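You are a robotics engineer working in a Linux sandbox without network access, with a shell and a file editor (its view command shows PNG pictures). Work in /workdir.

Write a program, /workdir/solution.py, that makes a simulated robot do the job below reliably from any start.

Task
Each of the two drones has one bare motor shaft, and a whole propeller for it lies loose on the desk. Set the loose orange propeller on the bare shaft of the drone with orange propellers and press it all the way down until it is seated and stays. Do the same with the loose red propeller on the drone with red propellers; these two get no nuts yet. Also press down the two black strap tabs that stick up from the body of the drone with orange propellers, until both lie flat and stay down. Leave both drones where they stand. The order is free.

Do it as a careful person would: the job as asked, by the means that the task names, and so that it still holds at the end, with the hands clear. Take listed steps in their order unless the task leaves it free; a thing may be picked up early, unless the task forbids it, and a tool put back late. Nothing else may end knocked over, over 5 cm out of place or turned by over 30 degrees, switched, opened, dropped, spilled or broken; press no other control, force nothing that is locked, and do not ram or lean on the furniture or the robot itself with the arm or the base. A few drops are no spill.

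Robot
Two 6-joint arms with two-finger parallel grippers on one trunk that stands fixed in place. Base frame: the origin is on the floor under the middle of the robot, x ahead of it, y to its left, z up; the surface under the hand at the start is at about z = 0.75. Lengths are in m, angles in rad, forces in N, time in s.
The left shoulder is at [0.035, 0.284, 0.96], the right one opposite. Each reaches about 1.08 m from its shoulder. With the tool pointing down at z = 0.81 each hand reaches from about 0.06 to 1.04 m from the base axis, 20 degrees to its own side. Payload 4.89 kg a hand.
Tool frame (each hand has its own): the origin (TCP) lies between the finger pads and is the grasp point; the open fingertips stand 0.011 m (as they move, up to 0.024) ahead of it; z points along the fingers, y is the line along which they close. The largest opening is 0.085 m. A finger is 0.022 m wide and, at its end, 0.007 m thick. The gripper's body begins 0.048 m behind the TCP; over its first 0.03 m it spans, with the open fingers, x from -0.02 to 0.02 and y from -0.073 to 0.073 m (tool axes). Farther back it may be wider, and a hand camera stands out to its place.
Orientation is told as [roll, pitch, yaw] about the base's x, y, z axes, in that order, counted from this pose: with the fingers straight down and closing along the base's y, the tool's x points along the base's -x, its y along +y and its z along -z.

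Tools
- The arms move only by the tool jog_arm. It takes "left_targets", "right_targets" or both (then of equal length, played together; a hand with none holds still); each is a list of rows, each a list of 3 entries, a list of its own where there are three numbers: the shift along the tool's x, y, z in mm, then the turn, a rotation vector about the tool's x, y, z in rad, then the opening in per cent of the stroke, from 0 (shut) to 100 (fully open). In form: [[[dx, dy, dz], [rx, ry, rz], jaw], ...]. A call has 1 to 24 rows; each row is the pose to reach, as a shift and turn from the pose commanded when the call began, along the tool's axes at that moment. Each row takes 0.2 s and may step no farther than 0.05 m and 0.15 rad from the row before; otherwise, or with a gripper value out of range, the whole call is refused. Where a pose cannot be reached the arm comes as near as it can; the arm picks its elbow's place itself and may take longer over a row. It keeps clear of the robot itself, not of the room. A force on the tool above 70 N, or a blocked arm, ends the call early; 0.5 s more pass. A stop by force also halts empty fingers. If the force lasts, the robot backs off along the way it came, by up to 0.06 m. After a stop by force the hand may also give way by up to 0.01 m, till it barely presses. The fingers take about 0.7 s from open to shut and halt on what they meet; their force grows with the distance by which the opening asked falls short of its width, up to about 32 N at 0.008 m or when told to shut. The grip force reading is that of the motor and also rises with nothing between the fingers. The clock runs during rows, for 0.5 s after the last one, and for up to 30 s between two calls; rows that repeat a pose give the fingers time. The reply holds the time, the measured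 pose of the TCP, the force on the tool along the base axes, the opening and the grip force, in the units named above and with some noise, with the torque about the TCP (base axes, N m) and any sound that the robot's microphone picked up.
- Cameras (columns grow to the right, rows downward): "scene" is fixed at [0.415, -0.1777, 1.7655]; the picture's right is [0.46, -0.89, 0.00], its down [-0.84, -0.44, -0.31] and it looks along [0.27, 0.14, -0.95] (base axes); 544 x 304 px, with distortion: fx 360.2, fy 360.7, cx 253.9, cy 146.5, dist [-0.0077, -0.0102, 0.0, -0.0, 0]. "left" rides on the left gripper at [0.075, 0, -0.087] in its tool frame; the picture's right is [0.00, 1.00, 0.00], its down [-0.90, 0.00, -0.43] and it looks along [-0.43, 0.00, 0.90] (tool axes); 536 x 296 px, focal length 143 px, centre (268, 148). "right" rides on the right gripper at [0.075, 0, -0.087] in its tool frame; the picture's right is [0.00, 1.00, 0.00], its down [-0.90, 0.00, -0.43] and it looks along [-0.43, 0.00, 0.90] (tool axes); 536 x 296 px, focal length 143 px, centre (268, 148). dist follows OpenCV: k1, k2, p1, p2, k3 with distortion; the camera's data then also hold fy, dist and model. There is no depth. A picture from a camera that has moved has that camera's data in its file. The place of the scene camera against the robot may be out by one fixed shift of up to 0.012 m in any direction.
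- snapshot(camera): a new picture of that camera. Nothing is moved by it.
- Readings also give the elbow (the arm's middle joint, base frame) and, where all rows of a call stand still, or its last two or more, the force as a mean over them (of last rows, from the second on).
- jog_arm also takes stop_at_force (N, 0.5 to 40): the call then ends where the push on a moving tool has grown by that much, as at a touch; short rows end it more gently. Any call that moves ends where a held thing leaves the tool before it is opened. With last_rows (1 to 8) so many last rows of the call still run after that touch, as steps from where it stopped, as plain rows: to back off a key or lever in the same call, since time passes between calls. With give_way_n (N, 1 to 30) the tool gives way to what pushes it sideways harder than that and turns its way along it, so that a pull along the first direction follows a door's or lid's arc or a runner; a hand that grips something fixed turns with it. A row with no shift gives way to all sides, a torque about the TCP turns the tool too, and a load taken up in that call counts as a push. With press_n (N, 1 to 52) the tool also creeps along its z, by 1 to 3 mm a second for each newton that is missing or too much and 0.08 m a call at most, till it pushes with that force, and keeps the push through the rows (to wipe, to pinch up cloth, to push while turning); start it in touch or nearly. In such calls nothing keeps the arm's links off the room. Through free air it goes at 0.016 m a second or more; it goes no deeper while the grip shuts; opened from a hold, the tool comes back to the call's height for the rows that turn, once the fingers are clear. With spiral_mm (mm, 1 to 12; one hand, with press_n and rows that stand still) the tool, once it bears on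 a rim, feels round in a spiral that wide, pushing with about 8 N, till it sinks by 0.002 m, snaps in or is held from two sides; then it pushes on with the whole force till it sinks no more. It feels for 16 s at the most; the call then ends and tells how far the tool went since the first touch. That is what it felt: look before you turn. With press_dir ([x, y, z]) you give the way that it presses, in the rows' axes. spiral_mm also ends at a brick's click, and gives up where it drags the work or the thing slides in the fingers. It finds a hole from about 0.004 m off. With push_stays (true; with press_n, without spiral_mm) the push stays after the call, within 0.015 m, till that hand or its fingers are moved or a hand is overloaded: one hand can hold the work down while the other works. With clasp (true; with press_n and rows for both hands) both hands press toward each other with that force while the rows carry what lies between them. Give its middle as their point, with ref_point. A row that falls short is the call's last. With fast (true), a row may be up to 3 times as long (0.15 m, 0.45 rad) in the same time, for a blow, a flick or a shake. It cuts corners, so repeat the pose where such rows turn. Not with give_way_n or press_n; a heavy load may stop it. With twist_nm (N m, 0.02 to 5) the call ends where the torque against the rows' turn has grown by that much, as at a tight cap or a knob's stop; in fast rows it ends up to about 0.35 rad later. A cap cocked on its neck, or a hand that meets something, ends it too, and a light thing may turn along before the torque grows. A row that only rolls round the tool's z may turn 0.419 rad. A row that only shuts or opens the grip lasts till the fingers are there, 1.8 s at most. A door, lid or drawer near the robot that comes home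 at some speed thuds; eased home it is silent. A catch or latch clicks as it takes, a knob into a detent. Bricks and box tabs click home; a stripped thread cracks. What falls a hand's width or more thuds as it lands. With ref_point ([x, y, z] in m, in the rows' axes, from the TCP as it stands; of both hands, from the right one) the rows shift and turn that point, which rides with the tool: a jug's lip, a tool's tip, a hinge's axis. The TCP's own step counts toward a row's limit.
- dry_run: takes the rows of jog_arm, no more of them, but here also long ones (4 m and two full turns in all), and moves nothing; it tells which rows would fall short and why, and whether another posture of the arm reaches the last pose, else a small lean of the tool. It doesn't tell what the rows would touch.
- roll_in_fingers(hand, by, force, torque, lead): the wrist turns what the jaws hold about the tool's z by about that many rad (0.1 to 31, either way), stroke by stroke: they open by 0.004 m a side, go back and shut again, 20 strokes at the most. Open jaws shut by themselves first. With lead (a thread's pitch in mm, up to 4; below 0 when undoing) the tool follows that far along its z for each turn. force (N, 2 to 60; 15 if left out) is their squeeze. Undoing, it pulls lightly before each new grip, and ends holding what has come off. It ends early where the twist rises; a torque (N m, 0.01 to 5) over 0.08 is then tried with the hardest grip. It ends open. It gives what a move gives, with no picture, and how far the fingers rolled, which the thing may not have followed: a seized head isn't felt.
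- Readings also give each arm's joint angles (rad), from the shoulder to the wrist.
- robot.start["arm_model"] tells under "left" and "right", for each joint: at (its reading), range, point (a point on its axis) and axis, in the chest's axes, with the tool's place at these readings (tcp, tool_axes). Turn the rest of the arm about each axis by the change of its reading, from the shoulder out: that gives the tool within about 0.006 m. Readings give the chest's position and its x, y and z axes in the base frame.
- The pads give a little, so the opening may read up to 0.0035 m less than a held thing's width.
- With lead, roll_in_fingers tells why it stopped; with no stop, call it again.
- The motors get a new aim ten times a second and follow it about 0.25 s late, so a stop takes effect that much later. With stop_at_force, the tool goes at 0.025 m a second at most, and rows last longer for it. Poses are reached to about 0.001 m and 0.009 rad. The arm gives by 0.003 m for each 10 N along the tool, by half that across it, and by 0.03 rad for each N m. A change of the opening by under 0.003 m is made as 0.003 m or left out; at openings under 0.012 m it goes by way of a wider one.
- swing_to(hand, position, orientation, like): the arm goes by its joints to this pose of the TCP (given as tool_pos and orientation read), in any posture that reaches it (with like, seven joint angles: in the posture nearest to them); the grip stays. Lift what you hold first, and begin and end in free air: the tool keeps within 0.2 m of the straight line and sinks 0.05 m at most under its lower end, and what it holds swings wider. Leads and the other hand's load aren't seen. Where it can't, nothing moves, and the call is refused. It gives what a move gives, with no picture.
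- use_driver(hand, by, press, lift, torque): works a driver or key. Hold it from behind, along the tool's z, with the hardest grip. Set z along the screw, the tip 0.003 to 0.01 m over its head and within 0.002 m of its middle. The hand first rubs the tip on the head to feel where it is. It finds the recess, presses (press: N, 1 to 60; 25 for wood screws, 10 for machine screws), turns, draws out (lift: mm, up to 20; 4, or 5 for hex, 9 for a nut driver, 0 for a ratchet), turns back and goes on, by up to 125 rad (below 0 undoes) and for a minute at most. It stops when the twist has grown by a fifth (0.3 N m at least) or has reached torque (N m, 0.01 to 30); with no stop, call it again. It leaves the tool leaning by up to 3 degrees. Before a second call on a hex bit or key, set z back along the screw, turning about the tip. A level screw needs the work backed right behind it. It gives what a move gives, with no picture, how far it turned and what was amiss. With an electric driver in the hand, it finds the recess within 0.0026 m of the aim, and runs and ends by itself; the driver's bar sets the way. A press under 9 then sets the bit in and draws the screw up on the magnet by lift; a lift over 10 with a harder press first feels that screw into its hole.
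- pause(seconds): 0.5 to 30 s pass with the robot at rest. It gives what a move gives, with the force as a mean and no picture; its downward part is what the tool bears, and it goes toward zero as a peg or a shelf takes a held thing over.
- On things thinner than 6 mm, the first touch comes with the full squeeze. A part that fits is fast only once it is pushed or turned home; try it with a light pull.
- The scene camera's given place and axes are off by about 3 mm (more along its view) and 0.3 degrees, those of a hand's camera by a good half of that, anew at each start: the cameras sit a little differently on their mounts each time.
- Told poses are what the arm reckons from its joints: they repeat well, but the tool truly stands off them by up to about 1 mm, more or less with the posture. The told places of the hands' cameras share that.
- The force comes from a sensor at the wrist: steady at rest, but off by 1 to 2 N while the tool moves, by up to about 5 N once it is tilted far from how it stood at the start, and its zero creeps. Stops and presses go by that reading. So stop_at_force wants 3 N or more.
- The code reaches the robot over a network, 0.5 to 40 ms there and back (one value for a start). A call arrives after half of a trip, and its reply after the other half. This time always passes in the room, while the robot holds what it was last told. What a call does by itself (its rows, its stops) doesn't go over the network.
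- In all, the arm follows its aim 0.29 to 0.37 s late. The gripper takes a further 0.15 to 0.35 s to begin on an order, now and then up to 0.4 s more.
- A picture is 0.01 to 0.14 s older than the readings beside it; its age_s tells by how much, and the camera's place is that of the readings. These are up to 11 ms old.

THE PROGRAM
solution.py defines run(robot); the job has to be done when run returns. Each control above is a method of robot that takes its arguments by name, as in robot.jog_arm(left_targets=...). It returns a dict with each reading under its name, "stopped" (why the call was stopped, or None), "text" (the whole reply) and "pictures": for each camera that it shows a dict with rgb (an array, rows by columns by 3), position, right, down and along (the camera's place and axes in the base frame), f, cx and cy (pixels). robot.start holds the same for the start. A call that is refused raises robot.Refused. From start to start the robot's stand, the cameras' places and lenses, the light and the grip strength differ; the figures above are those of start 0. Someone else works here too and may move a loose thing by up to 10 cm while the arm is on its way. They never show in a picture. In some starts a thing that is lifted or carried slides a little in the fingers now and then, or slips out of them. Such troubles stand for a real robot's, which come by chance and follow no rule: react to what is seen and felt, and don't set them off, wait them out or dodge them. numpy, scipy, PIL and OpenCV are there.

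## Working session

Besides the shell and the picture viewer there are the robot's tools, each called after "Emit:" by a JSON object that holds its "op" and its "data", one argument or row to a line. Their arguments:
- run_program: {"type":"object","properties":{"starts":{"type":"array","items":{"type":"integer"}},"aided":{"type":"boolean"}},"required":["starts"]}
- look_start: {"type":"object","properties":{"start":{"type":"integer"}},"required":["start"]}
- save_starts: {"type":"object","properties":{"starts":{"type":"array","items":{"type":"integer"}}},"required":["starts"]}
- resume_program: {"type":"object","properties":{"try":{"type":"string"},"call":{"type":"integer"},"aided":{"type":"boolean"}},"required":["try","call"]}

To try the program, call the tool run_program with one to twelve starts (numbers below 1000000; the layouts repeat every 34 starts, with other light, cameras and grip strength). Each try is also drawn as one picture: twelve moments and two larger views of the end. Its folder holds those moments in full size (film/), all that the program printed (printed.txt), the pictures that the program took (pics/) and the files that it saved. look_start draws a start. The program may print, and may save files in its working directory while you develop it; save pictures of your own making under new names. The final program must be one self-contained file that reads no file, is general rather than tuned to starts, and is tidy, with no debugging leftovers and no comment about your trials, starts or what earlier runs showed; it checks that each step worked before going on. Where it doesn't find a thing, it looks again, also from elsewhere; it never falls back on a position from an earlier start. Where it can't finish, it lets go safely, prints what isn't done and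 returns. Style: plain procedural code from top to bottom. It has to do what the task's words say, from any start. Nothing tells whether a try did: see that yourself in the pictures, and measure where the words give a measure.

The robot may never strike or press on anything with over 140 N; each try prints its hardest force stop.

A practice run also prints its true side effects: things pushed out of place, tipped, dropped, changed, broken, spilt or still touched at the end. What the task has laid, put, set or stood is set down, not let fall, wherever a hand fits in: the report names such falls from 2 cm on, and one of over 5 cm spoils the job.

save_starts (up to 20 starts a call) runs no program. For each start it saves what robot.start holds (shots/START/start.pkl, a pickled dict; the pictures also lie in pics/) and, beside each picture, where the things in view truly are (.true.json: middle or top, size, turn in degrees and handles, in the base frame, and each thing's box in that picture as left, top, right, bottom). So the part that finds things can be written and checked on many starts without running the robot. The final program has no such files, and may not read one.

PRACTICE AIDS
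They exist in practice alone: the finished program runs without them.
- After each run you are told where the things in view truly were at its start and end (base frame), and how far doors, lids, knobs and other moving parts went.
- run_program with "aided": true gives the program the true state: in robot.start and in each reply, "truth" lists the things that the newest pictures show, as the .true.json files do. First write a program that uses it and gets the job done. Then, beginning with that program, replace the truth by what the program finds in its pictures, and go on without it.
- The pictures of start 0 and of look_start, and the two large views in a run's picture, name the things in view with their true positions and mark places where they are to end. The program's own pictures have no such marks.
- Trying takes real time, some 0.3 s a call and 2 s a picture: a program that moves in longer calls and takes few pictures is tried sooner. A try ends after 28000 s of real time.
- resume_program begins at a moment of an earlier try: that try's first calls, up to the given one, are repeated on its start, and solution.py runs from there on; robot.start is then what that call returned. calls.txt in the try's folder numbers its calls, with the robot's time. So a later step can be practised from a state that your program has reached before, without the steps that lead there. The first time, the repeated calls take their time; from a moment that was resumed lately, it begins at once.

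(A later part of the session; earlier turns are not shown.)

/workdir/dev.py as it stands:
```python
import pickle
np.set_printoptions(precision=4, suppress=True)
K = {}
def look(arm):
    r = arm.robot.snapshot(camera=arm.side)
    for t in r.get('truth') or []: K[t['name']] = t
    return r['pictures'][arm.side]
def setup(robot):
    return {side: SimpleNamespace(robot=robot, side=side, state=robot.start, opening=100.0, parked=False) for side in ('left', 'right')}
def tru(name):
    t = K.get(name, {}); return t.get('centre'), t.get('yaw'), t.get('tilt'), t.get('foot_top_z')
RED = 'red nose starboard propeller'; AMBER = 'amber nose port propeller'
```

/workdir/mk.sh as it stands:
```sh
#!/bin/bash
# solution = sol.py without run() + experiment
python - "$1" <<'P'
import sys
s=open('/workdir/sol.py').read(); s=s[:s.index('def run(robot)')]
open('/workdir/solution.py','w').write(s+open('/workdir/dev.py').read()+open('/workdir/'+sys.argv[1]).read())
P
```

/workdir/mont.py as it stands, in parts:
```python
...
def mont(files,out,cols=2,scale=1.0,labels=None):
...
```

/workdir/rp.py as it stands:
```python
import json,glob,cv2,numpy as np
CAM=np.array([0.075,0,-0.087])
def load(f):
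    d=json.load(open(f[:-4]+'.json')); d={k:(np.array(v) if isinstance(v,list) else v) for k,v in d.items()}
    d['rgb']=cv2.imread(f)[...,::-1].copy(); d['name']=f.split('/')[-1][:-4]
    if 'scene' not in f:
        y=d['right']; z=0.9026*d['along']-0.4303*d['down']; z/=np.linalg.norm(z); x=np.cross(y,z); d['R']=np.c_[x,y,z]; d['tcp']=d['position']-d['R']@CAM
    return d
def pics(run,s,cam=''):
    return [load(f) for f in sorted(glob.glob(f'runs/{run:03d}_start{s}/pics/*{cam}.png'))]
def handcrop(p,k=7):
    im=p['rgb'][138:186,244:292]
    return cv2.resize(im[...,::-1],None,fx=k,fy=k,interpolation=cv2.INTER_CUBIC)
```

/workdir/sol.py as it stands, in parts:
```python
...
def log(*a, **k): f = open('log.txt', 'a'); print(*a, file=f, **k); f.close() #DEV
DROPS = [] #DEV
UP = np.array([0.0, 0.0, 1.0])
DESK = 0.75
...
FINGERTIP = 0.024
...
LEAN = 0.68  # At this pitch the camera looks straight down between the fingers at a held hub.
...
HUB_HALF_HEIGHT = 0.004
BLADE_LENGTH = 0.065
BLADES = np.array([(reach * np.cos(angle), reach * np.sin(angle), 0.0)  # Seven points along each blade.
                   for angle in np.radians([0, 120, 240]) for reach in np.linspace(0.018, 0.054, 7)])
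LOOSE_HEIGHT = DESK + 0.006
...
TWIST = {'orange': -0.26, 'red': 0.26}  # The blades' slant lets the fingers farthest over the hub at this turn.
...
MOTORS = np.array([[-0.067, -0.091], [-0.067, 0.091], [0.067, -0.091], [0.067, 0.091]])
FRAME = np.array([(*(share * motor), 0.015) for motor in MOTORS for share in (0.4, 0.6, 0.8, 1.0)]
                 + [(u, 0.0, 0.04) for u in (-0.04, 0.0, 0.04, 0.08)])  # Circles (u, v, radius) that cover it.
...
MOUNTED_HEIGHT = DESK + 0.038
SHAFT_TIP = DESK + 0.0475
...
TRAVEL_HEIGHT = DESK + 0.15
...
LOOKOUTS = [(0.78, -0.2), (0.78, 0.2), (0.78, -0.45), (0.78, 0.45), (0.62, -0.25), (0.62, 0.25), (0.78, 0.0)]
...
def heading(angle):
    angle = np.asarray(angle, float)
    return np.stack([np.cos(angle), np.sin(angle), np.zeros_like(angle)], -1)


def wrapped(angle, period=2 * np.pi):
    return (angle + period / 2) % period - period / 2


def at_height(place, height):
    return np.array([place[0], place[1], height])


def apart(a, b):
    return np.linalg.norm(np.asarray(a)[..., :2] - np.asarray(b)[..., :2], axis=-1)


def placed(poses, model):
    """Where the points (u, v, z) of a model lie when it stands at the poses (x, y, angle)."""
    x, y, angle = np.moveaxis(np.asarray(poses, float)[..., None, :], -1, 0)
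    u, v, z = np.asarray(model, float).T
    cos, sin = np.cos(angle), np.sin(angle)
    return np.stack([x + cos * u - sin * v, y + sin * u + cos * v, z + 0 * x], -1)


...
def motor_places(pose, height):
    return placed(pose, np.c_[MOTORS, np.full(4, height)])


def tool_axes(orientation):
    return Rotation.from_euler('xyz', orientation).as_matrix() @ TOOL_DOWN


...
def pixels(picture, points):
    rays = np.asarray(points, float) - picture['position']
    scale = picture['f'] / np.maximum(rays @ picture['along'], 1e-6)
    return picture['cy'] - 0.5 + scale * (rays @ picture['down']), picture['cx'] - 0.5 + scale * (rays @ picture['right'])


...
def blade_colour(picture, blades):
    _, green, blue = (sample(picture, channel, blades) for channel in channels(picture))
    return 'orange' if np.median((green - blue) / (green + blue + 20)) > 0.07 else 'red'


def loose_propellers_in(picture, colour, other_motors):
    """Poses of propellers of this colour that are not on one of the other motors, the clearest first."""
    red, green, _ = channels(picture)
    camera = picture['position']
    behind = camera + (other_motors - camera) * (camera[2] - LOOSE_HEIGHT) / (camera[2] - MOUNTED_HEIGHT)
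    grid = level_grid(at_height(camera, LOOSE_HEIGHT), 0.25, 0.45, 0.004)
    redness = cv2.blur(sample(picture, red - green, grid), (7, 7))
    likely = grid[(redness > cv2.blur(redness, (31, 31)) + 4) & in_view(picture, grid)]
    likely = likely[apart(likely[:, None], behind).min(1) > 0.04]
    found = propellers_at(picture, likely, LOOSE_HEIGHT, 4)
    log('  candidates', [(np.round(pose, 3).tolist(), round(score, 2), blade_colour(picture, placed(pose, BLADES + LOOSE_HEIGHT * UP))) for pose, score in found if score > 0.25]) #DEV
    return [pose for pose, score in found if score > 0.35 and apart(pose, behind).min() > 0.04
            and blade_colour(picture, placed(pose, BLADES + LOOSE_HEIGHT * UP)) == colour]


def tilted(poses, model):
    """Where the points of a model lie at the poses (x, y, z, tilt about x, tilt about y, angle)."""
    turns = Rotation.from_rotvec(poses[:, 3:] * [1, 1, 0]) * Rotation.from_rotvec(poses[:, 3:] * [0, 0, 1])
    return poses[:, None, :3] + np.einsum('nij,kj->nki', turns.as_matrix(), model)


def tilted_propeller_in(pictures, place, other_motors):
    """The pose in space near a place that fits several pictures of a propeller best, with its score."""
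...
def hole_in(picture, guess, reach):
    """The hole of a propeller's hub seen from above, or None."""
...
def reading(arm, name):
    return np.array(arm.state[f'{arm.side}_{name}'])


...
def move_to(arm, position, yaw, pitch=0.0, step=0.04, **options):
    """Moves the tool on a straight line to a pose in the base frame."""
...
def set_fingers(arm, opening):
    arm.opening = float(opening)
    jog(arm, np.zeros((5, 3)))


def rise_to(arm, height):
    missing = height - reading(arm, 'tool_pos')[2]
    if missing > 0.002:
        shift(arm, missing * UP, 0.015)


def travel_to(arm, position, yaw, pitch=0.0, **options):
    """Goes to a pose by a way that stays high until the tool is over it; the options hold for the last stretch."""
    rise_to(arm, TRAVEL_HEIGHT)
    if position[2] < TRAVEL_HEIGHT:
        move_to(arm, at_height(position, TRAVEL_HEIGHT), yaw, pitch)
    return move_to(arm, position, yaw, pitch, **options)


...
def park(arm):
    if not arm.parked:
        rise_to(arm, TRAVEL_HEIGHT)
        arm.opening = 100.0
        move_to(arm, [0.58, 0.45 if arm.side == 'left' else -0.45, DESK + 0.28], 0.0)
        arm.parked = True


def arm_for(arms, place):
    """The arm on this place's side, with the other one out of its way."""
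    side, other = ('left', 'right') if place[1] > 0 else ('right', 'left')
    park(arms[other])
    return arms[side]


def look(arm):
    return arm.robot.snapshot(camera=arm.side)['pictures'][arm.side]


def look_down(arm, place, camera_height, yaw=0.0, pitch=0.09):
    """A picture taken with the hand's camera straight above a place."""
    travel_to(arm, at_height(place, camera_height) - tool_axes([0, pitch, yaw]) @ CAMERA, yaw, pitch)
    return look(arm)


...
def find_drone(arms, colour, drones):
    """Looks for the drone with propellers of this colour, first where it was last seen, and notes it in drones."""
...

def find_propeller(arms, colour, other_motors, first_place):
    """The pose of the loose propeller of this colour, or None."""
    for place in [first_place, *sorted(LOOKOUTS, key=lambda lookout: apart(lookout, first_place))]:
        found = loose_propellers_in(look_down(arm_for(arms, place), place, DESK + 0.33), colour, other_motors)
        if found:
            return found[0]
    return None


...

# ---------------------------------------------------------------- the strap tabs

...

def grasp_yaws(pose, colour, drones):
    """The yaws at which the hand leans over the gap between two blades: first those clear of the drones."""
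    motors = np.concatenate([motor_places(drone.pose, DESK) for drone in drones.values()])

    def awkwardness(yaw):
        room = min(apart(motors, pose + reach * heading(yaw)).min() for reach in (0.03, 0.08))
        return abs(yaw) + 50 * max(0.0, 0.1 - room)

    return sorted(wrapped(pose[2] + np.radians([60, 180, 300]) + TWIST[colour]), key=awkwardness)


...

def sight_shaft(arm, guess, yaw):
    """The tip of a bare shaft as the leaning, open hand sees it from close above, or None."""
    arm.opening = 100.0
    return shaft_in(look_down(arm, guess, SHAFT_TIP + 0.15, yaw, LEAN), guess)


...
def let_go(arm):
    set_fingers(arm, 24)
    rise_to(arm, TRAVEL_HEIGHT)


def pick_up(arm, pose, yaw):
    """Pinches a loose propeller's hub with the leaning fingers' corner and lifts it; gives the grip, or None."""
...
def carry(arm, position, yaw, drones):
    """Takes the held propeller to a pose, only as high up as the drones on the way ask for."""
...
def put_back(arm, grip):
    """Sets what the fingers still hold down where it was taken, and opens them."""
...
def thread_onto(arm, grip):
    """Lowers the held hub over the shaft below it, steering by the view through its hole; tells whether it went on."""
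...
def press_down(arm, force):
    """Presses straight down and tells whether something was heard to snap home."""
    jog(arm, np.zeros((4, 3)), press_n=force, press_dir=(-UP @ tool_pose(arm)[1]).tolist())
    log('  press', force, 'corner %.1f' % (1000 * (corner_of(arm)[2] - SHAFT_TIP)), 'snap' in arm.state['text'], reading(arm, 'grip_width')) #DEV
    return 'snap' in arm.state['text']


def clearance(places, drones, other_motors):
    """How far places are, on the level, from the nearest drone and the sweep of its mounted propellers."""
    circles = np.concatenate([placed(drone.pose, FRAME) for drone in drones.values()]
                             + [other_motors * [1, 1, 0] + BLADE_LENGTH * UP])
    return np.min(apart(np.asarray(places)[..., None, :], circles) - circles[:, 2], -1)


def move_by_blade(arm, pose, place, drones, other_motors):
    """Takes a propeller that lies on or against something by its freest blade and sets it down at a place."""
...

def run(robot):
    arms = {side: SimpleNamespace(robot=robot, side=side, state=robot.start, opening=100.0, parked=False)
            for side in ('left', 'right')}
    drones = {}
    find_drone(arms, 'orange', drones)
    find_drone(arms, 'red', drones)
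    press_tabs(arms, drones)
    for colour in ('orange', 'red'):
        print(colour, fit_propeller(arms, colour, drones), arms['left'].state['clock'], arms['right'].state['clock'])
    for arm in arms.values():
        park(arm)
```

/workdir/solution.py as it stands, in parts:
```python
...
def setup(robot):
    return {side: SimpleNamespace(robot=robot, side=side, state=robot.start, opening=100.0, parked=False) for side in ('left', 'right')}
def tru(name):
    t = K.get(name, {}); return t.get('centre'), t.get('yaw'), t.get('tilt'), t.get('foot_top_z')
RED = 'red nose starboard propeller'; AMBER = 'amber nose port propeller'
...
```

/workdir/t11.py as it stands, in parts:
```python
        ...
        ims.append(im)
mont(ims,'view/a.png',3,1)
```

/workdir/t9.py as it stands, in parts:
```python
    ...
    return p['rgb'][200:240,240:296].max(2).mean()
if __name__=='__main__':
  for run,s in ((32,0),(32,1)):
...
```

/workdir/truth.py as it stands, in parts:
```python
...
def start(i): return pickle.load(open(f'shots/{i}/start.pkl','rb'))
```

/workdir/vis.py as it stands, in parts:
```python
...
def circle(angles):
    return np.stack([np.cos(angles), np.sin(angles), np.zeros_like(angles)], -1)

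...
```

```bash
cd /workdir && python - <<'E'
s=open('sol.py').read()
def rep(a,b,new):
    global s
    i=s.index(a); j=s.index(b,i); s=s[:i]+new+s[j:]
s=s.replace("if score > 0.35 and apart(pose, behind).min() > 0.04","if score > 0.4 and apart(pose, behind).min() > 0.04")
rep('def find_propeller','# ---------------------------------------------------------------- the strap','''def site_of(drones, colour, bare):
    """A drone's bare motor and what stands round it."""
    pose = drones[colour].pose
    motor = motor_places(pose, SHAFT_TIP)[bare]
    motors = np.concatenate([motor_places(drone.pose, MOUNTED_HEIGHT) for drone in drones.values()])
    other_motors = motors[apart(motors, motor) > 0.01]
    circles = np.concatenate([*(placed(drone.pose, FRAME) for drone in drones.values()),
                              other_motors * [1, 1, 0] + BLADE_LENGTH * UP])
    outward = pose[2] + np.sign(MOTORS[bare, 1]) * np.pi / 2
    return SimpleNamespace(colour=colour, motor=motor, other_motors=other_motors, circles=circles, outward=outward,
                           yaw=min(wrapped(outward + np.radians([-45, 0, 45])), key=abs))


def clearance(places, site):
    """How far places are, on the level, from the drones and the sweep of their mounted propellers."""
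    return np.min(apart(np.asarray(places)[..., None, :], site.circles) - site.circles[:, 2], -1)


def lies_free(pose, site):
    return clearance(pose, site) > BLADE_LENGTH + 0.005


def examine_propeller(arm, place, site):
    """The pose in space of the loose propeller if it is near this place, however it lies, or None."""
    pictures = [look_down(arm, place[:2] + np.array(aside), DESK + 0.26) for aside in ([0.02, 0], [-0.06, -0.07], [-0.06, 0.07])]
    pose, score = tilted_propeller_in(pictures, place, site.other_motors)
    colours = [blade_colour(picture, tilted(pose[None], BLADES)) for picture in pictures]
    log('  tilted', np.round(pose[:3], 3), round(np.degrees(np.linalg.norm(pose[3:5]))), round(score, 2), colours.count(site.colour)) #DEV
    return pose if score > 0.43 and colours.count(site.colour) >= 2 else None


def find_propeller(arms, site, near):
    """The pose in space of the loose propeller, or None."""
    suspects = [site.motor + 0.02 * heading(site.outward)]
    for place in [near, *sorted(LOOKOUTS, key=lambda lookout: apart(lookout, near))]:
        poses = loose_propellers_in(look_down(arm_for(arms, place), place, DESK + 0.33), site.colour, site.other_motors)
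        for x, y, angle in poses:
            if lies_free((x, y), site):
                return np.array([x, y, LOOSE_HEIGHT, 0.0, 0.0, angle])
        for suspect in poses[:1] + suspects:
            pose = examine_propeller(arm_for(arms, suspect), suspect, site)
            if pose is not None:
                return pose
        suspects = []
    return None


''')
rep('def grasp_yaws','def sight_shaft','''def grasp_yaws(pose, site):
    """The yaws at which the hand leans over the gap between two blades: first those clear of the drones."""
    def awkwardness(yaw):
        room = min(clearance(pose[:3] + reach * heading(yaw), site) for reach in (0.03, 0.08))
        return abs(yaw) + 50 * max(0.0, 0.07 - room)

    return sorted(wrapped(pose[5] + np.radians([60, 180, 300]) + TWIST[site.colour]), key=awkwardness)


''')
rep('def clearance(places, drones','def run(','''def move_by_blade(arm, pose, place, site):
    """Takes a propeller that lies on or against something by its freest blade and sets it down at a place."""
    blades = tilted(pose[None], BLADES).reshape(3, -1, 3)[:, 4]
    blade = blades[np.argmax(clearance(blades, site))]
    outward = at_height(blade - pose[:3], 0.0)
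    yaw = wrapped(np.arctan2(outward[1], outward[0]), np.pi)
    arm.opening = 32.0
    if not travel_to(arm, blade + (0.03 + FINGERTIP) * UP, yaw, stop_at_force=5):
        move_to(arm, blade + (FINGERTIP - 0.02) * UP, yaw, step=0.003, stop_at_force=3)
        # Shut fingers would twist a level blade that they hold by one edge only.
        set_fingers(arm, 0 if np.linalg.norm(pose[3:5]) > 0.45 else 10)
        log('  blade', np.round(blade, 3), 'taken', reading(arm, 'tool_pos')[2], reading(arm, 'grip_width'), reading(arm, 'force'), reading(arm, 'grip_force')) #DEV
        lifted = reading(arm, 'tool_pos') + 0.02 * UP
        clear = lifted + outward + 0.025 * UP
        if not (move_to(arm, lifted, yaw, step=0.005, stop_at_force=4) or move_to(arm, clear, yaw, step=0.01, stop_at_force=4)
                or move_to(arm, at_height(place[:2] + outward[:2], clear[2]), yaw)):
            move_to(arm, at_height(reading(arm, 'tool_pos'), DESK + FINGERTIP), yaw, step=0.005, stop_at_force=3)
        log('  set down', reading(arm, 'tool_pos'), reading(arm, 'grip_width'), (arm.state['stopped'] or '')[30:50]) #DEV
    set_fingers(arm, 32)
    rise_to(arm, TRAVEL_HEIGHT)


def press_with_fingertips(arm, hub, yaw):
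    """Presses on a hub that sits on its shaft, with a fingertip on either side; tells whether it is seated."""
    hole = hole_in(look_down(arm, hub, SHAFT_TIP + 0.15, yaw, LEAN), hub, 0.005)
    if hole is None:
        return False
    arm.opening = 10.0
    travel_to(arm, at_height(hole, SHAFT_TIP + 0.015 + FINGERTIP), yaw)
    move_to(arm, at_height(hole, MOUNTED_HEIGHT - 0.01 + FINGERTIP), yaw, step=0.003, stop_at_force=4)
    log('  fingertips', np.round(hole - hub, 4), reading(arm, 'tool_pos')[2] - FINGERTIP, reading(arm, 'grip_width')) #DEV
    seated = False
    if arm.state['stopped'] and reading(arm, 'tool_pos')[2] - FINGERTIP < SHAFT_TIP:
        seated = 'snap' in arm.state['text'] or press_down(arm, 20) or press_down(arm, 30)
    rise_to(arm, TRAVEL_HEIGHT)
    return seated


def fit_propeller(arms, colour, drones):
    """Tells whether the loose propeller of this colour ended seated on its drone."""
    bare = last_seen = free_place = None
    failed_grasps = 0
    for _ in range(ATTEMPTS):
        if not find_drone(arms, colour, drones):
            return False
        bare = np.argmin(drones[colour].mounted) if bare is None else bare
        site = site_of(drones, colour, bare)
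        pose = find_propeller(arms, site, site.motor if last_seen is None else last_seen)
        log('  propeller', colour, None if pose is None else np.round(pose, 3)) #DEV
        if pose is None:
            continue
        failed_grasps = failed_grasps if last_seen is not None and apart(pose, last_seen) < 0.02 else 0
        last_seen = pose
        arm = arm_for(arms, (pose[:3] + site.motor) / 2)

        if apart(pose, site.motor) < 0.005 and np.linalg.norm(pose[3:5]) < 0.3:
            if press_with_fingertips(arm, at_height(site.motor, pose[2]), site.yaw):
                return True
            continue
        if not lies_free(pose, site) or failed_grasps == 2:
            last_seen = site.motor + 0.16 * heading(site.outward) if free_place is None else free_place
            move_by_blade(arm, pose, last_seen, site)
            failed_grasps = 0
            continue

        shaft = sight_shaft(arm, site.motor, site.yaw)
        if shaft is None:
            continue
        grip = pick_up(arm, pose, grasp_yaws(pose, site)[failed_grasps])
        if not grip:
            failed_grasps += 1
            continue
        free_place = pose if free_place is None else free_place
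        over_shaft = shaft + (0.007 + HUB_HALF_HEIGHT) * UP - tool_axes([0, LEAN, site.yaw]) @ grip.hole
        if DROPS: drop(arm, over_shaft, site.yaw, drones, grip, colour); continue #DEV
        if carry(arm, over_shaft, site.yaw, drones) or not thread_onto(arm, grip):
            put_back(arm, grip)
            continue
        seated = press_down(arm, 20) or press_down(arm, 30)
        let_go(arm)
        if seated:
            return True
    return False


''')
open('sol.py','w').write(s)
E
cat > e31.py <<'E'
ATTEMPTS = 14
NAME = {'orange': AMBER, 'red': RED}
def drop(arm, over, yaw, drones, grip, colour):
    d = DROPS.pop(0)
    back = grip.taken_at - over; back[2] = 0; back /= np.linalg.norm(back)
    if carry(arm, over + d[0] * back + d[1] * np.cross(UP, back), yaw, drones):
        log('REAL SLIP')
    elif d == (0, 0): log('threaded', thread_onto(arm, grip))
    set_fingers(arm, 24); rise_to(arm, TRAVEL_HEIGHT)
    look(arm); log('DROP', d, colour, tru(NAME[colour])[:3])
def run(robot):
    arms = setup(robot); drones = {}
    rng = np.random.default_rng(int(abs(robot.start['left_tool_pos'][0]) * 1e6) + int(robot.start['pictures']['left']['rgb'].sum()))
    find_drone(arms, 'orange', drones); find_drone(arms, 'red', drones)
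    for colour in ('orange', 'red'):
        DROPS[:] = [(round(rng.uniform(0.03, 0.07), 3), round(rng.uniform(-0.02, 0.02), 3)), (round(rng.uniform(0.015, 0.03), 3), round(rng.uniform(-0.02, 0.02), 3)), (round(rng.uniform(-0.02, 0.015), 3), round(rng.uniform(-0.015, 0.015), 3)), (0, 0)]
        print(colour, fit_propeller(arms, colour, drones), len(DROPS))
    for arm in arms.values(): park(arm)
E
./mk.sh e31.py; python -c "import ast;ast.parse(open('solution.py').read())"
cat > lg.sh <<'E'
#!/bin/bash
for d in runs/$1_start*; do echo "== $d"; grep -v -E "tab |drone \[|    hand|  shaft|floor|candid|  hole|  held|  propeller|pressed" $d/log.txt | cut -c1-120; done
E
chmod +x lg.sh
```

```text
(no output)
```

Emit:
{"op": "run_program", "data": {
  "starts": [2,3],
  "aided": true
}}

```text
start 2: the program ran to its end; ended at 862 s after 513 calls; force stops 0; side effects: none; picture: runs/037_start2/film.png
truly, at the start (base frame, m): amber drone nose port motor middle [0.745, -0.205, 0.776], turned to -0.0 degrees (shut 0.0, open 360.0); red drone nose starboard motor middle [0.765, 0.209, 0.776], turned to 0.0 degrees (shut 0.0, open 360.0); amber drone nose strap tab middle [0.839, -0.075, 0.808], turned to 70.0 degrees (shut 0.0, open 70.0); amber drone tail strap tab middle [0.864, -0.201, 0.817], turned to 70.0 degrees (shut 0.0, open 70.0); amber nose port propeller middle [0.75, -0.396, 0.757], turned -90.0 degrees; red drone nose strap tab middle [0.827, 0.147, 0.796], turned to -0.0 degrees (shut 0.0, open 70.0); red drone nose battery strap middle [0.822, 0.122, 0.79], slid to -0.0 (shut -0.003, open 0.003); red nose port propeller middle [0.74, 0.019, 0.786], turned -89.0 degrees; amber drone nose battery strap middle [0.831, -0.13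, 0.797], slid to -0.0 (shut -0.003, open 0.003); red drone nose port motor middle [0.736, 0.031, 0.775], turned to 0.3 degrees (shut 0.0, open 360.0); red-propeller drone middle [0.817, 0.109, 0.777], turned -99.0 degrees; amber-propeller drone middle [0.825, -0.126, 0.777], turned -99.0 degrees; red drone tail battery strap middle [0.861, 0.09, 0.792], slid to -0.0 (shut -0.003, open 0.003); amber tail port propeller middle [0.868, -0.221, 0.788], turned -90.0 degrees; red drone tail strap tab middle [0.857, 0.065, 0.797], turned to -0.0 degrees (shut 0.0, open 70.0); red nose starboard propeller middle [0.763, 0.371, 0.754], turned -90.0 degrees
truly, at the end (base frame, m): amber drone nose port motor middle [0.744, -0.205, 0.776], turned to 0.0 degrees (shut 0.0, open 360.0); red drone nose starboard motor middle [0.768, 0.207, 0.776], turned to -5.9 degrees (shut 0.0, open 360.0); amber drone nose strap tab middle [0.839, -0.075, 0.808], turned to 70.0 degrees (shut 0.0, open 70.0); amber drone tail strap tab middle [0.863, -0.201, 0.817], turned to 70.0 degrees (shut 0.0, open 70.0); drone video goggles middle [0.793, -0.592, 0.801], turned -20.0 degrees; red nose starboard propeller middle [0.756, 0.242, 0.757], turned -53.0 degrees; amber nose port propeller middle [0.741, -0.22, 0.788], turned -98.0 degrees; padded pouch middle [0.92, -0.378, 0.77]; amber tail port propeller middle [0.867, -0.221, 0.788], turned -90.0 degrees; tied strap bundle middle [0.88, 0.246, 0.77], turned -88.0 degrees
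truly, parts that move: amber drone nose port motor turns from 0 (shut) to 360 (open) degrees: -0 at the start, -3.2 to 0.5 on the way, 0 at the end; red drone nose starboard motor turns from 0 (shut) to 360 (open) degrees: 0 at the start, -6.1 to 0 on the way, -5.9 at the end; amber drone nose strap tab turns from 0 (shut) to 70 (open) degrees: 70 at the start, 70 to 70 on the way, 70 at the end; amber drone tail strap tab turns from 0 (shut) to 70 (open) degrees: 70 at the start, 70 to 70 on the way, 70 at the end; red drone nose strap tab turns from 0 (shut) to 70 (open) degrees: -0 at the start, -0 to -0 on the way, -0 at the end; red drone nose battery strap slides from -3 (shut) to 3 (open) mm: -0 at the start, -0 to -0 on the way, -0 at the end; amber drone nose battery strap slides from -3 (shut) to 3 (open) mm: -0 at the start, -0 to -0 on the way, -0 at the end; red drone nose port motor turns from 0 (shut) to 360 (open) degrees: 0.3 at the start, 0 to 1.8 on the way, 1.8 at the end
orange True 0
red False 2

start 3: the program ran to its end; ended at 870 s after 493 calls; force stops 0; side effects: none; picture: runs/037_start3/film.png
truly, at the start (base frame, m): amber drone nose port motor middle [0.695, -0.205, 0.776], turned to -0.0 degrees (shut 0.0, open 360.0); red drone nose starboard motor middle [0.715, 0.209, 0.776], turned to 0.0 degrees (shut 0.0, open 360.0); amber drone nose strap tab middle [0.789, -0.075, 0.808], turned to 70.0 degrees (shut 0.0, open 70.0); amber drone tail strap tab middle [0.814, -0.201, 0.817], turned to 70.0 degrees (shut 0.0, open 70.0); red drone nose strap tab middle [0.777, 0.147, 0.796], turned to -0.0 degrees (shut 0.0, open 70.0); red drone nose battery strap middle [0.772, 0.122, 0.79], slid to -0.0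 (shut -0.003, open 0.003); red-propeller drone middle [0.767, 0.109, 0.777], turned -99.0 degrees; red tail starboard propeller middle [0.844, 0.199, 0.786], turned -90.0 degrees; tied strap bundle middle [0.831, 0.247, 0.77], turned -88.0 degrees; red drone tail starboard motor middle [0.847, 0.187, 0.776], turned to -0.3 degrees (shut 0.0, open 360.0); red drone tail battery strap middle [0.811, 0.09, 0.792], slid to -0.0 (shut -0.003, open 0.003); red nose starboard propeller middle [0.713, 0.371, 0.754], turned -90.0 degrees; red nose port propeller middle [0.69, 0.019, 0.786], turned -89.0 degrees; red drone tail strap tab middle [0.807, 0.065, 0.797], turned to -0.0 degrees (shut 0.0, open 70.0); red drone nose port motor middle [0.686, 0.031, 0.775], turned to 0.3 degrees (shut 0.0, open 360.0); red drone power socket middle [0.865, 0.099, 0.807], turned to 8.0 degrees (shut -15.0, open 45.0)
truly, at the end (base frame, m): amber drone nose port motor middle [0.695, -0.206, 0.776], turned to 8.4 degrees (shut 0.0, open 360.0); red drone nose starboard motor middle [0.729, 0.217, 0.776], turned to -0.0 degrees (shut 0.0, open 360.0); amber drone nose strap tab middle [0.789, -0.075, 0.808], turned to 70.0 degrees (shut 0.0, open 70.0); amber drone tail strap tab middle [0.815, -0.201, 0.817], turned to 70.0 degrees (shut 0.0, open 70.0); drone video goggles middle [0.743, -0.592, 0.801], turned -20.0 degrees; amber nose port propeller middle [0.694, -0.222, 0.788], turned -95.0 degrees; padded pouch middle [0.87, -0.377, 0.77]; red nose starboard propeller middle [0.749, 0.189, 0.765], turned -64.0 degrees; amber tail port propeller middle [0.819, -0.221, 0.788], turned -90.0 degrees; yellow battery black lead middle [0.893, 0.498, 0.758]; tied strap bundle middle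 [0.831, 0.247, 0.77], turned -88.0 degrees; amber drone tail port motor middle [0.828, -0.228, 0.776], turned to -0.0 degrees (shut 0.0, open 360.0); yellow battery red lead middle [0.901, 0.499, 0.762]; yellow battery plug middle [0.899, 0.424, 0.754], turned -180.0 degrees; red drone nose strap tab middle [0.781, 0.148, 0.796], turned to -0.0 degrees (shut 0.0, open 70.0); yellow battery middle [0.895, 0.6, 0.768], turned -90.0 degrees
truly, parts that move: amber drone nose port motor turns from 0 (shut) to 360 (open) degrees: -0 at the start, -0.1 to 8.7 on the way, 8.4 at the end; red drone nose starboard motor turns from 0 (shut) to 360 (open) degrees: 0 at the start, 0 to 0 on the way, -0 at the end; amber drone nose strap tab turns from 0 (shut) to 70 (open) degrees: 70 at the start, 70 to 70 on the way, 70 at the end; amber drone tail strap tab turns from 0 (shut) to 70 (open) degrees: 70 at the start, 70 to 70 on the way, 70 at the end; red drone nose strap tab turns from 0 (shut) to 70 (open) degrees: -0 at the start, -0 to -0 on the way, -0 at the end; red drone nose battery strap slides from -3 (shut) to 3 (open) mm: -0 at the start, -0 to -0 on the way, -0 at the end; red drone tail starboard motor turns from 0 (shut) to 360 (open) degrees: -0.3 at the start, -0.3 to 2.4 on the way, 2.4 at the end; red drone tail battery strap slides from -3 (shut) to 3 (open) mm: -0 at the start, -0 to -0 on the way, -0 at the end
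orange True 0
red False 1
```

```bash
cd /workdir && ./lg.sh 037
```

```text
== runs/037_start2
DROP (0.059, 0.003) orange ([0.749, -0.281, 0.757], -97.0, 1)
  tilted [ 0.75  -0.266  0.757] 3 0.97 3
  blade [ 0.744 -0.308  0.755] taken 0.78 0.0097 [-1.7 -1.1  6.5] 16.8
  set down [ 0.7432 -0.4252  0.7825] 0.0086 : the held thing lef
DROP (0.024, 0.019) orange ([0.758, -0.248, 0.766], -88.0, 24)
  tilted [ 0.756 -0.232  0.768] 28 0.91 3
  blade [ 0.756 -0.273  0.757] taken 0.7794 0.0014 [ 1.1 -0.9  5.7] 37.1
  set down [ 0.7473 -0.4238  0.7796] 0.0014 : the force on the t
DROP (0.012, -0.003) orange ([0.73, -0.252, 0.762], -96.0, 14)
  tilted [ 0.731 -0.237  0.767] 10 0.95 3
  blade [ 0.725 -0.278  0.762] taken 0.7773 0.0155 [-0.4 -0.6  2.6] 33.3
  set down [ 0.7414 -0.4243  0.7774] 0.0155 : the force on the t
  probe right depth 10.4 True
threaded True
DROP (0, 0) orange ([0.741, -0.22, 0.789], -97.0, 0)
  tilted [ 0.741 -0.205  0.791] 3 0.98 3
  fingertips [0.0022 0.0004 0.    ] 0.7891 0.0083
DROP (0.054, 0.001) red ([0.768, 0.251, 0.757], -54.0, 0)
  tilted [0.767 0.262 0.756] 5 0.89 3
  blade [0.772 0.304 0.753] taken 0.7776 0.0094 [0.3 0.4 2. ] 0.9
  set down [0.7744 0.4188 0.7743] 0.0083  the force on the to
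  tilted [0.769 0.262 0.756] 1 0.9 3
  blade [0.772 0.304 0.756] taken 0.7773 0.0094 [0.2 0.2 2.1] 1.1
  set down [0.7732 0.4193 0.775 ] 0.0086 
  tilted [0.771 0.265 0.758] 9 0.88 3
  blade [0.773 0.307 0.754] taken 0.7773 0.0097 [ 0.7 -0.2  1.8] 0.6
  set down [0.7699 0.4195 0.7744] 0.0094  the force on the to
  tilted [0.773 0.262 0.754] 14 0.89 3
  blade [0.774 0.303 0.744] taken 0.7799 0.0065 [-0.1  1.9  5.7] 16.5
  set down [0.7744 0.3047 0.7964] 0.0032 the force on the too
  tilted [0.762 0.269 0.757] 1 0.89 3
  blade [0.769 0.31  0.757] taken 0.7776 0.0086 [0.5 0.2 2.4] 1.7
  set down [0.7751 0.418  0.7745] 0.0079  the force on the to
  tilted [0.762 0.268 0.755] 4 0.9 3
  blade [0.769 0.309 0.755] taken 0.7774 0.0094 [0.2 0.3 2.4] 1.9
  set down [0.7765 0.4188 0.7745] 0.0079 
  tilted [0.763 0.268 0.755] 7 0.89 3
  blade [0.769 0.31  0.758] taken 0.7775 0.0086 [0.1 0.1 2.3] 1.5
  set down [0.7752 0.4184 0.7742] 0.0079  the force on the to
  tilted [0.763 0.267 0.756] 2 0.9 3
  blade [0.768 0.308 0.756] taken 0.778 0.0094 [ 0.  -0.1  2.7] 1.5
  set down [0.7748 0.4186 0.7746] 0.0083 
  tilted [0.763 0.266 0.762] 4 0.88 3
  blade [0.767 0.308 0.759] taken 0.7792 0.0068 [0.5 1.3 5.1] 14.1
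  set down [0.7726 0.4183 0.7859] 0.0014  the force on the to
DROP (0.028, 0.012) red ([0.747, 0.233, 0.772], -61.0, 30)
  tilted [0.743 0.232 0.767] 21 0.49 3
  blade [0.704 0.225 0.752] taken 0.7794 0.0086 [0.2 1.8 1.9] 1.3
  set down [0.7304 0.3703 0.7741] 0.0083  the force on the to
  tilted [0.743 0.231 0.765] 8 0.6 3
  blade [0.702 0.224 0.763] taken 0.7792 0.0086 [ 0.2 -0.1  2.2] 0.2
  set down [0.7273 0.3707 0.7744] 0.0086  the force on the to
  tilted [0.753 0.248 0.753] 18 0.65 3
  blade [0.758 0.29  0.757] taken 0.7793 0.0083 [-0.8  0.8  5.9] 11.1
  set down [0.7602 0.309  0.8101] 0.0076 the held thing left 
== runs/037_start3
DROP (0.038, 0.003) orange ([0.697, -0.259, 0.758], -94.0, 3)
  tilted [ 0.701 -0.245  0.758] 4 0.98 3
  blade [ 0.697 -0.286  0.756] taken 0.7798 0.0096 [-1.3  0.4  6.5] 16.5
  set down [ 0.6984 -0.4241  0.7927] 0.0015  the force on the to
DROP (0.029, -0.016) orange ([0.679, -0.252, 0.762], -95.0, 14)
  tilted [ 0.682 -0.238  0.766] 22 0.96 3
  blade [ 0.679 -0.279  0.759] taken 0.7774 0.0161 [0.2 0.6 2.9] 27.3
  set down [ 0.6996 -0.4237  0.7774] 0.0161 : the force on the t
DROP (-0.018, -0.012) orange ([0.681, -0.197, 0.786], -102.0, 30)
  tilted [ 0.686 -0.184  0.786] 34 0.95 3
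  blade [ 0.654 -0.162  0.769] taken 0.7793 0.0161 [-0.4  0.4  3.2] 26.6
  set down [ 0.6709 -0.3597  0.7779] 0.0161 : the force on the t
  probe right depth 2.1 False
  probe right depth 2.4 False
  probe right depth 9.7 True
threaded True
DROP (0, 0) orange ([0.693, -0.221, 0.787], -95.0, 2)
  tilted [ 0.695 -0.207  0.788] 4 0.99 3
  fingertips [-0.0015  0.0008  0.    ] 0.7893 0.0087
DROP (0.035, -0.01) red ([0.728, 0.231, 0.757], -56.0, 2)
  tilted [0.728 0.243 0.759] 2 0.82 3
  blade [0.734 0.285 0.759] taken 0.7767 0.0096 [0.3 0.6 1.7] 2.5
  set down [0.7286 0.4184 0.7736] 0.0084 
  tilted [0.728 0.243 0.761] 1 0.8 3
  blade [0.735 0.284 0.762] taken 0.7778 0.0084 [-0.7 -0.1  4.8] 9.8
  set down [0.7293 0.4176 0.7837] 0.0084  the held thing left
DROP (0.026, -0.001) red ([0.716, 0.224, 0.766], -58.0, 21)
  tilted [0.716 0.213 0.784] 67 0.59 3
  blade [0.72  0.244 0.757] taken 0.7765 0.0143 [0.1 0.8 2. ] 26.5
  set down [0.7271 0.4077 0.7737] 0.0143 
DROP (-0.012, 0.001) red ([0.74, 0.183, 0.765], -55.0, 20)
  tilted [0.784 0.162 0.781] 40 0.74 3
  blade [0.753 0.182 0.761] taken 0.7905 0.0 [0.9 0.6 0.7] 19.2
  set down [0.6913 0.3969 0.7745] 0.0 
  tilted [0.785 0.161 0.781] 41 0.73 3
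  blade [0.755 0.182 0.761] taken 0.7905 0.0 [1.1 0.1 1. ] 21.7
  set down [0.6905 0.3971 0.7742] 0.0 
  tilted [0.786 0.161 0.781] 41 0.71 3
  blade [0.755 0.183 0.761] taken 0.7904 0.0 [1.1 0.8 2.4] 21.7
  set down [0.6907 0.3969 0.7737] 0.0 
  tilted [0.79  0.161 0.78 ] 44 0.68 3
  blade [0.762 0.183 0.758] taken 0.7906 0.0 [0.8 1.  0.5] 21.4
  set down [0.6936 0.3985 0.7741] 0.0 
  tilted [0.791 0.16  0.778] 43 0.69 3
  blade [0.764 0.183 0.755] taken 0.7904 0.0 [ 1.5 -0.2  1.4] 22.0
  set down [0.696  0.3989 0.7735] 0.0 
  tilted [0.791 0.16  0.778] 43 0.67 3
  blade [0.765 0.183 0.755] taken 0.7901 0.0 [ 0.9 -0.4  0.6] 22.1
  set down [0.6958 0.3989 0.7742] 0.0 
  tilted [0.791 0.161 0.78 ] 43 0.69 3
  blade [0.765 0.184 0.758] taken 0.7903 0.0 [1.5 0.3 0.8] 21.8
  set down [0.6952 0.3989 0.774 ] 0.0 
  tilted [0.792 0.161 0.778] 42 0.69 3
  blade [0.765 0.184 0.755] taken 0.7903 0.0 [0.6 0.3 1.3] 21.8
  set down [0.6947 0.3993 0.7741] 0.0 
```

```bash
cd /workdir && cat > t10.py <<'E'
import sol, time, re, sys, numpy as np, cv2
from rp import *; from mont import mont
from multiprocessing import Pool
np.set_printoptions(precision=3, suppress=True)
OFF={0:(0,0),1:(-0.05,0.10),2:(0,0.05),3:(-0.05,0.05)}
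def motors(s):
    o=OFF[s%4]
    return np.r_[sol.motor_places([0.8253+o[0],-0.176+o[1],-0.162],0.788)[1:],sol.motor_places([0.8165+o[0],0.059+o[1],-0.166],0.788)[[0,2,3]]]
cases=[]
for s in (1,2):
    P=[p for p in pics(36,s) if 'scene' not in p['name']]
    T=[l for l in open(f'runs/036_start{s}/log.txt') if l.startswith('  truth')]
    tr=[P[i:i+3] for i in range(len(P)-2) if abs(P[i]['position'][2]-1.03)<0.003 and abs(P[i+1]['position'][2]-1.01)<0.003 and abs(P[i+2]['position'][2]-1.01)<0.003]
    for t,l in zip(tr,T): cases.append((s,t,eval(l[8:l.index(' clock')]),motors(s)))
cases=[c for i,c in enumerate(cases) if not (5<=i<=14 or i>=34)]
cases=[c for i,c in enumerate(cases) if i not in (0,5,10,16,20,21,23)]
for run,s in ((37,2),(37,3)):
    P=[p for p in pics(run,s) if 'scene' not in p['name']]
    tr=[];i=0
    while i<len(P)-2:
        if all(abs(p['position'][2]-1.01)<0.003 for p in P[i:i+3]): tr.append(P[i:i+3]); i+=3
        else: i+=1
    truth=None;k=0
    for l in open(f'runs/{run:03d}_start{s}/log.txt'):
        if l.startswith('DROP'): truth=eval(l[l.index('(['):])
        if l.startswith('  tilted'):
            if truth and truth[2]>5: cases.append((s,tr[k],truth,motors(s)))
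            truth=None;k+=1
def f(c):
    s,t,tr,M=c; t0=time.time()
    pose,sc=sol.tilted_propeller_in(t,t[0]['position']-[0.01,0,0],M)
    B=sol.tilted(pose[None],sol.BLADES)[0]
    return pose,sc,time.time()-t0,[sol.blade_colour(p,B) for p in t]
def show(idx,R=None):
    ims=[]
    for i in idx:
        c=cases[i]; pose=(R[i] if R else f(c))[0]; B=sol.tilted(pose[None],sol.BLADES)[0]
        for p in c[1]:
            r,cc=sol.pixels(p,c[2][0]); r=int(r);cc=int(cc); r0=max(r-50,0); c0=cc-65
            im=cv2.resize(p['rgb'][r0:r0+100,c0:c0+130,::-1],None,fx=3,fy=3,interpolation=cv2.INTER_CUBIC)
            for y,x in zip(*sol.pixels(p,B)): cv2.circle(im,(int((x-c0+.5)*3),int((y-r0+.5)*3)),1,(255,0,0),-1)
            ims.append(im)
    mont(ims,'view/a.png',3,1)
if __name__=='__main__':
    R=Pool(2).map(f,cases)
    for i,(c,(pose,sc,dt,col)) in enumerate(zip(cases,R)):
        print(i,c[0],np.round((pose[:3]-c[2][0])*1000).astype(int),'tilt %d/%d'%(np.degrees(np.linalg.norm(pose[3:5])),c[2][2]),'sc %.2f'%sc,''.join(x[0] for x in col),'%.0fs'%dt)
    if len(sys.argv)>1: show([int(a) for a in sys.argv[1:]],R)
E
python t10.py -5 -2 -1
```

```text
0 1 [-1 15  1] tilt 8/3 sc 0.99 ooo 2s
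1 1 [4 8 8] tilt 59/50 sc 0.49 ooo 2s
2 1 [ 0 10 -1] tilt 46/42 sc 0.63 ooo 2s
3 1 [-1 12  4] tilt 2/0 sc 0.74 rrr 2s
4 1 [-2 12 -5] tilt 35/35 sc 0.72 rrr 2s
5 1 [-3 11  1] tilt 0/0 sc 0.93 rrr 2s
6 1 [ -3   3 -37] tilt 49/44 sc 0.33 rrr 2s
7 1 [ 6 15 -9] tilt 41/23 sc 0.47 rrr 2s
8 2 [-3 15  5] tilt 21/22 sc 0.96 ooo 2s
9 2 [ 0 15  1] tilt 45/41 sc 0.72 ooo 2s
10 2 [ 3 10  3] tilt 53/46 sc 0.65 oor 2s
11 2 [  0 163 -11] tilt 71/42 sc 0.32 rrr 2s
12 2 [-2 11 -8] tilt 47/42 sc 0.62 oor 2s
13 2 [ 2 12  0] tilt 5/0 sc 0.87 rrr 3s
14 2 [ 33 -96  -5] tilt 32/53 sc 0.37 rrr 3s
15 2 [-2 11 -1] tilt 58/53 sc 0.49 rrr 2s
16 2 [-5 17  4] tilt 61/54 sc 0.54 rrr 3s
17 2 [-2 15  4] tilt 26/24 sc 0.91 ooo 3s
18 2 [ 1 15  5] tilt 9/14 sc 0.95 ooo 3s
19 2 [-5 15 -3] tilt 56/30 sc 0.49 rrr 3s
20 3 [ 3 14  2] tilt 22/14 sc 0.96 ooo 3s
21 3 [ 5 14  0] tilt 33/30 sc 0.95 ooo 3s
22 3 [-11  -3   3] tilt 26/21 sc 0.54 rrr 3s
23 3 [ 44 -21  14] tilt 39/20 sc 0.73 rrr 2s
```

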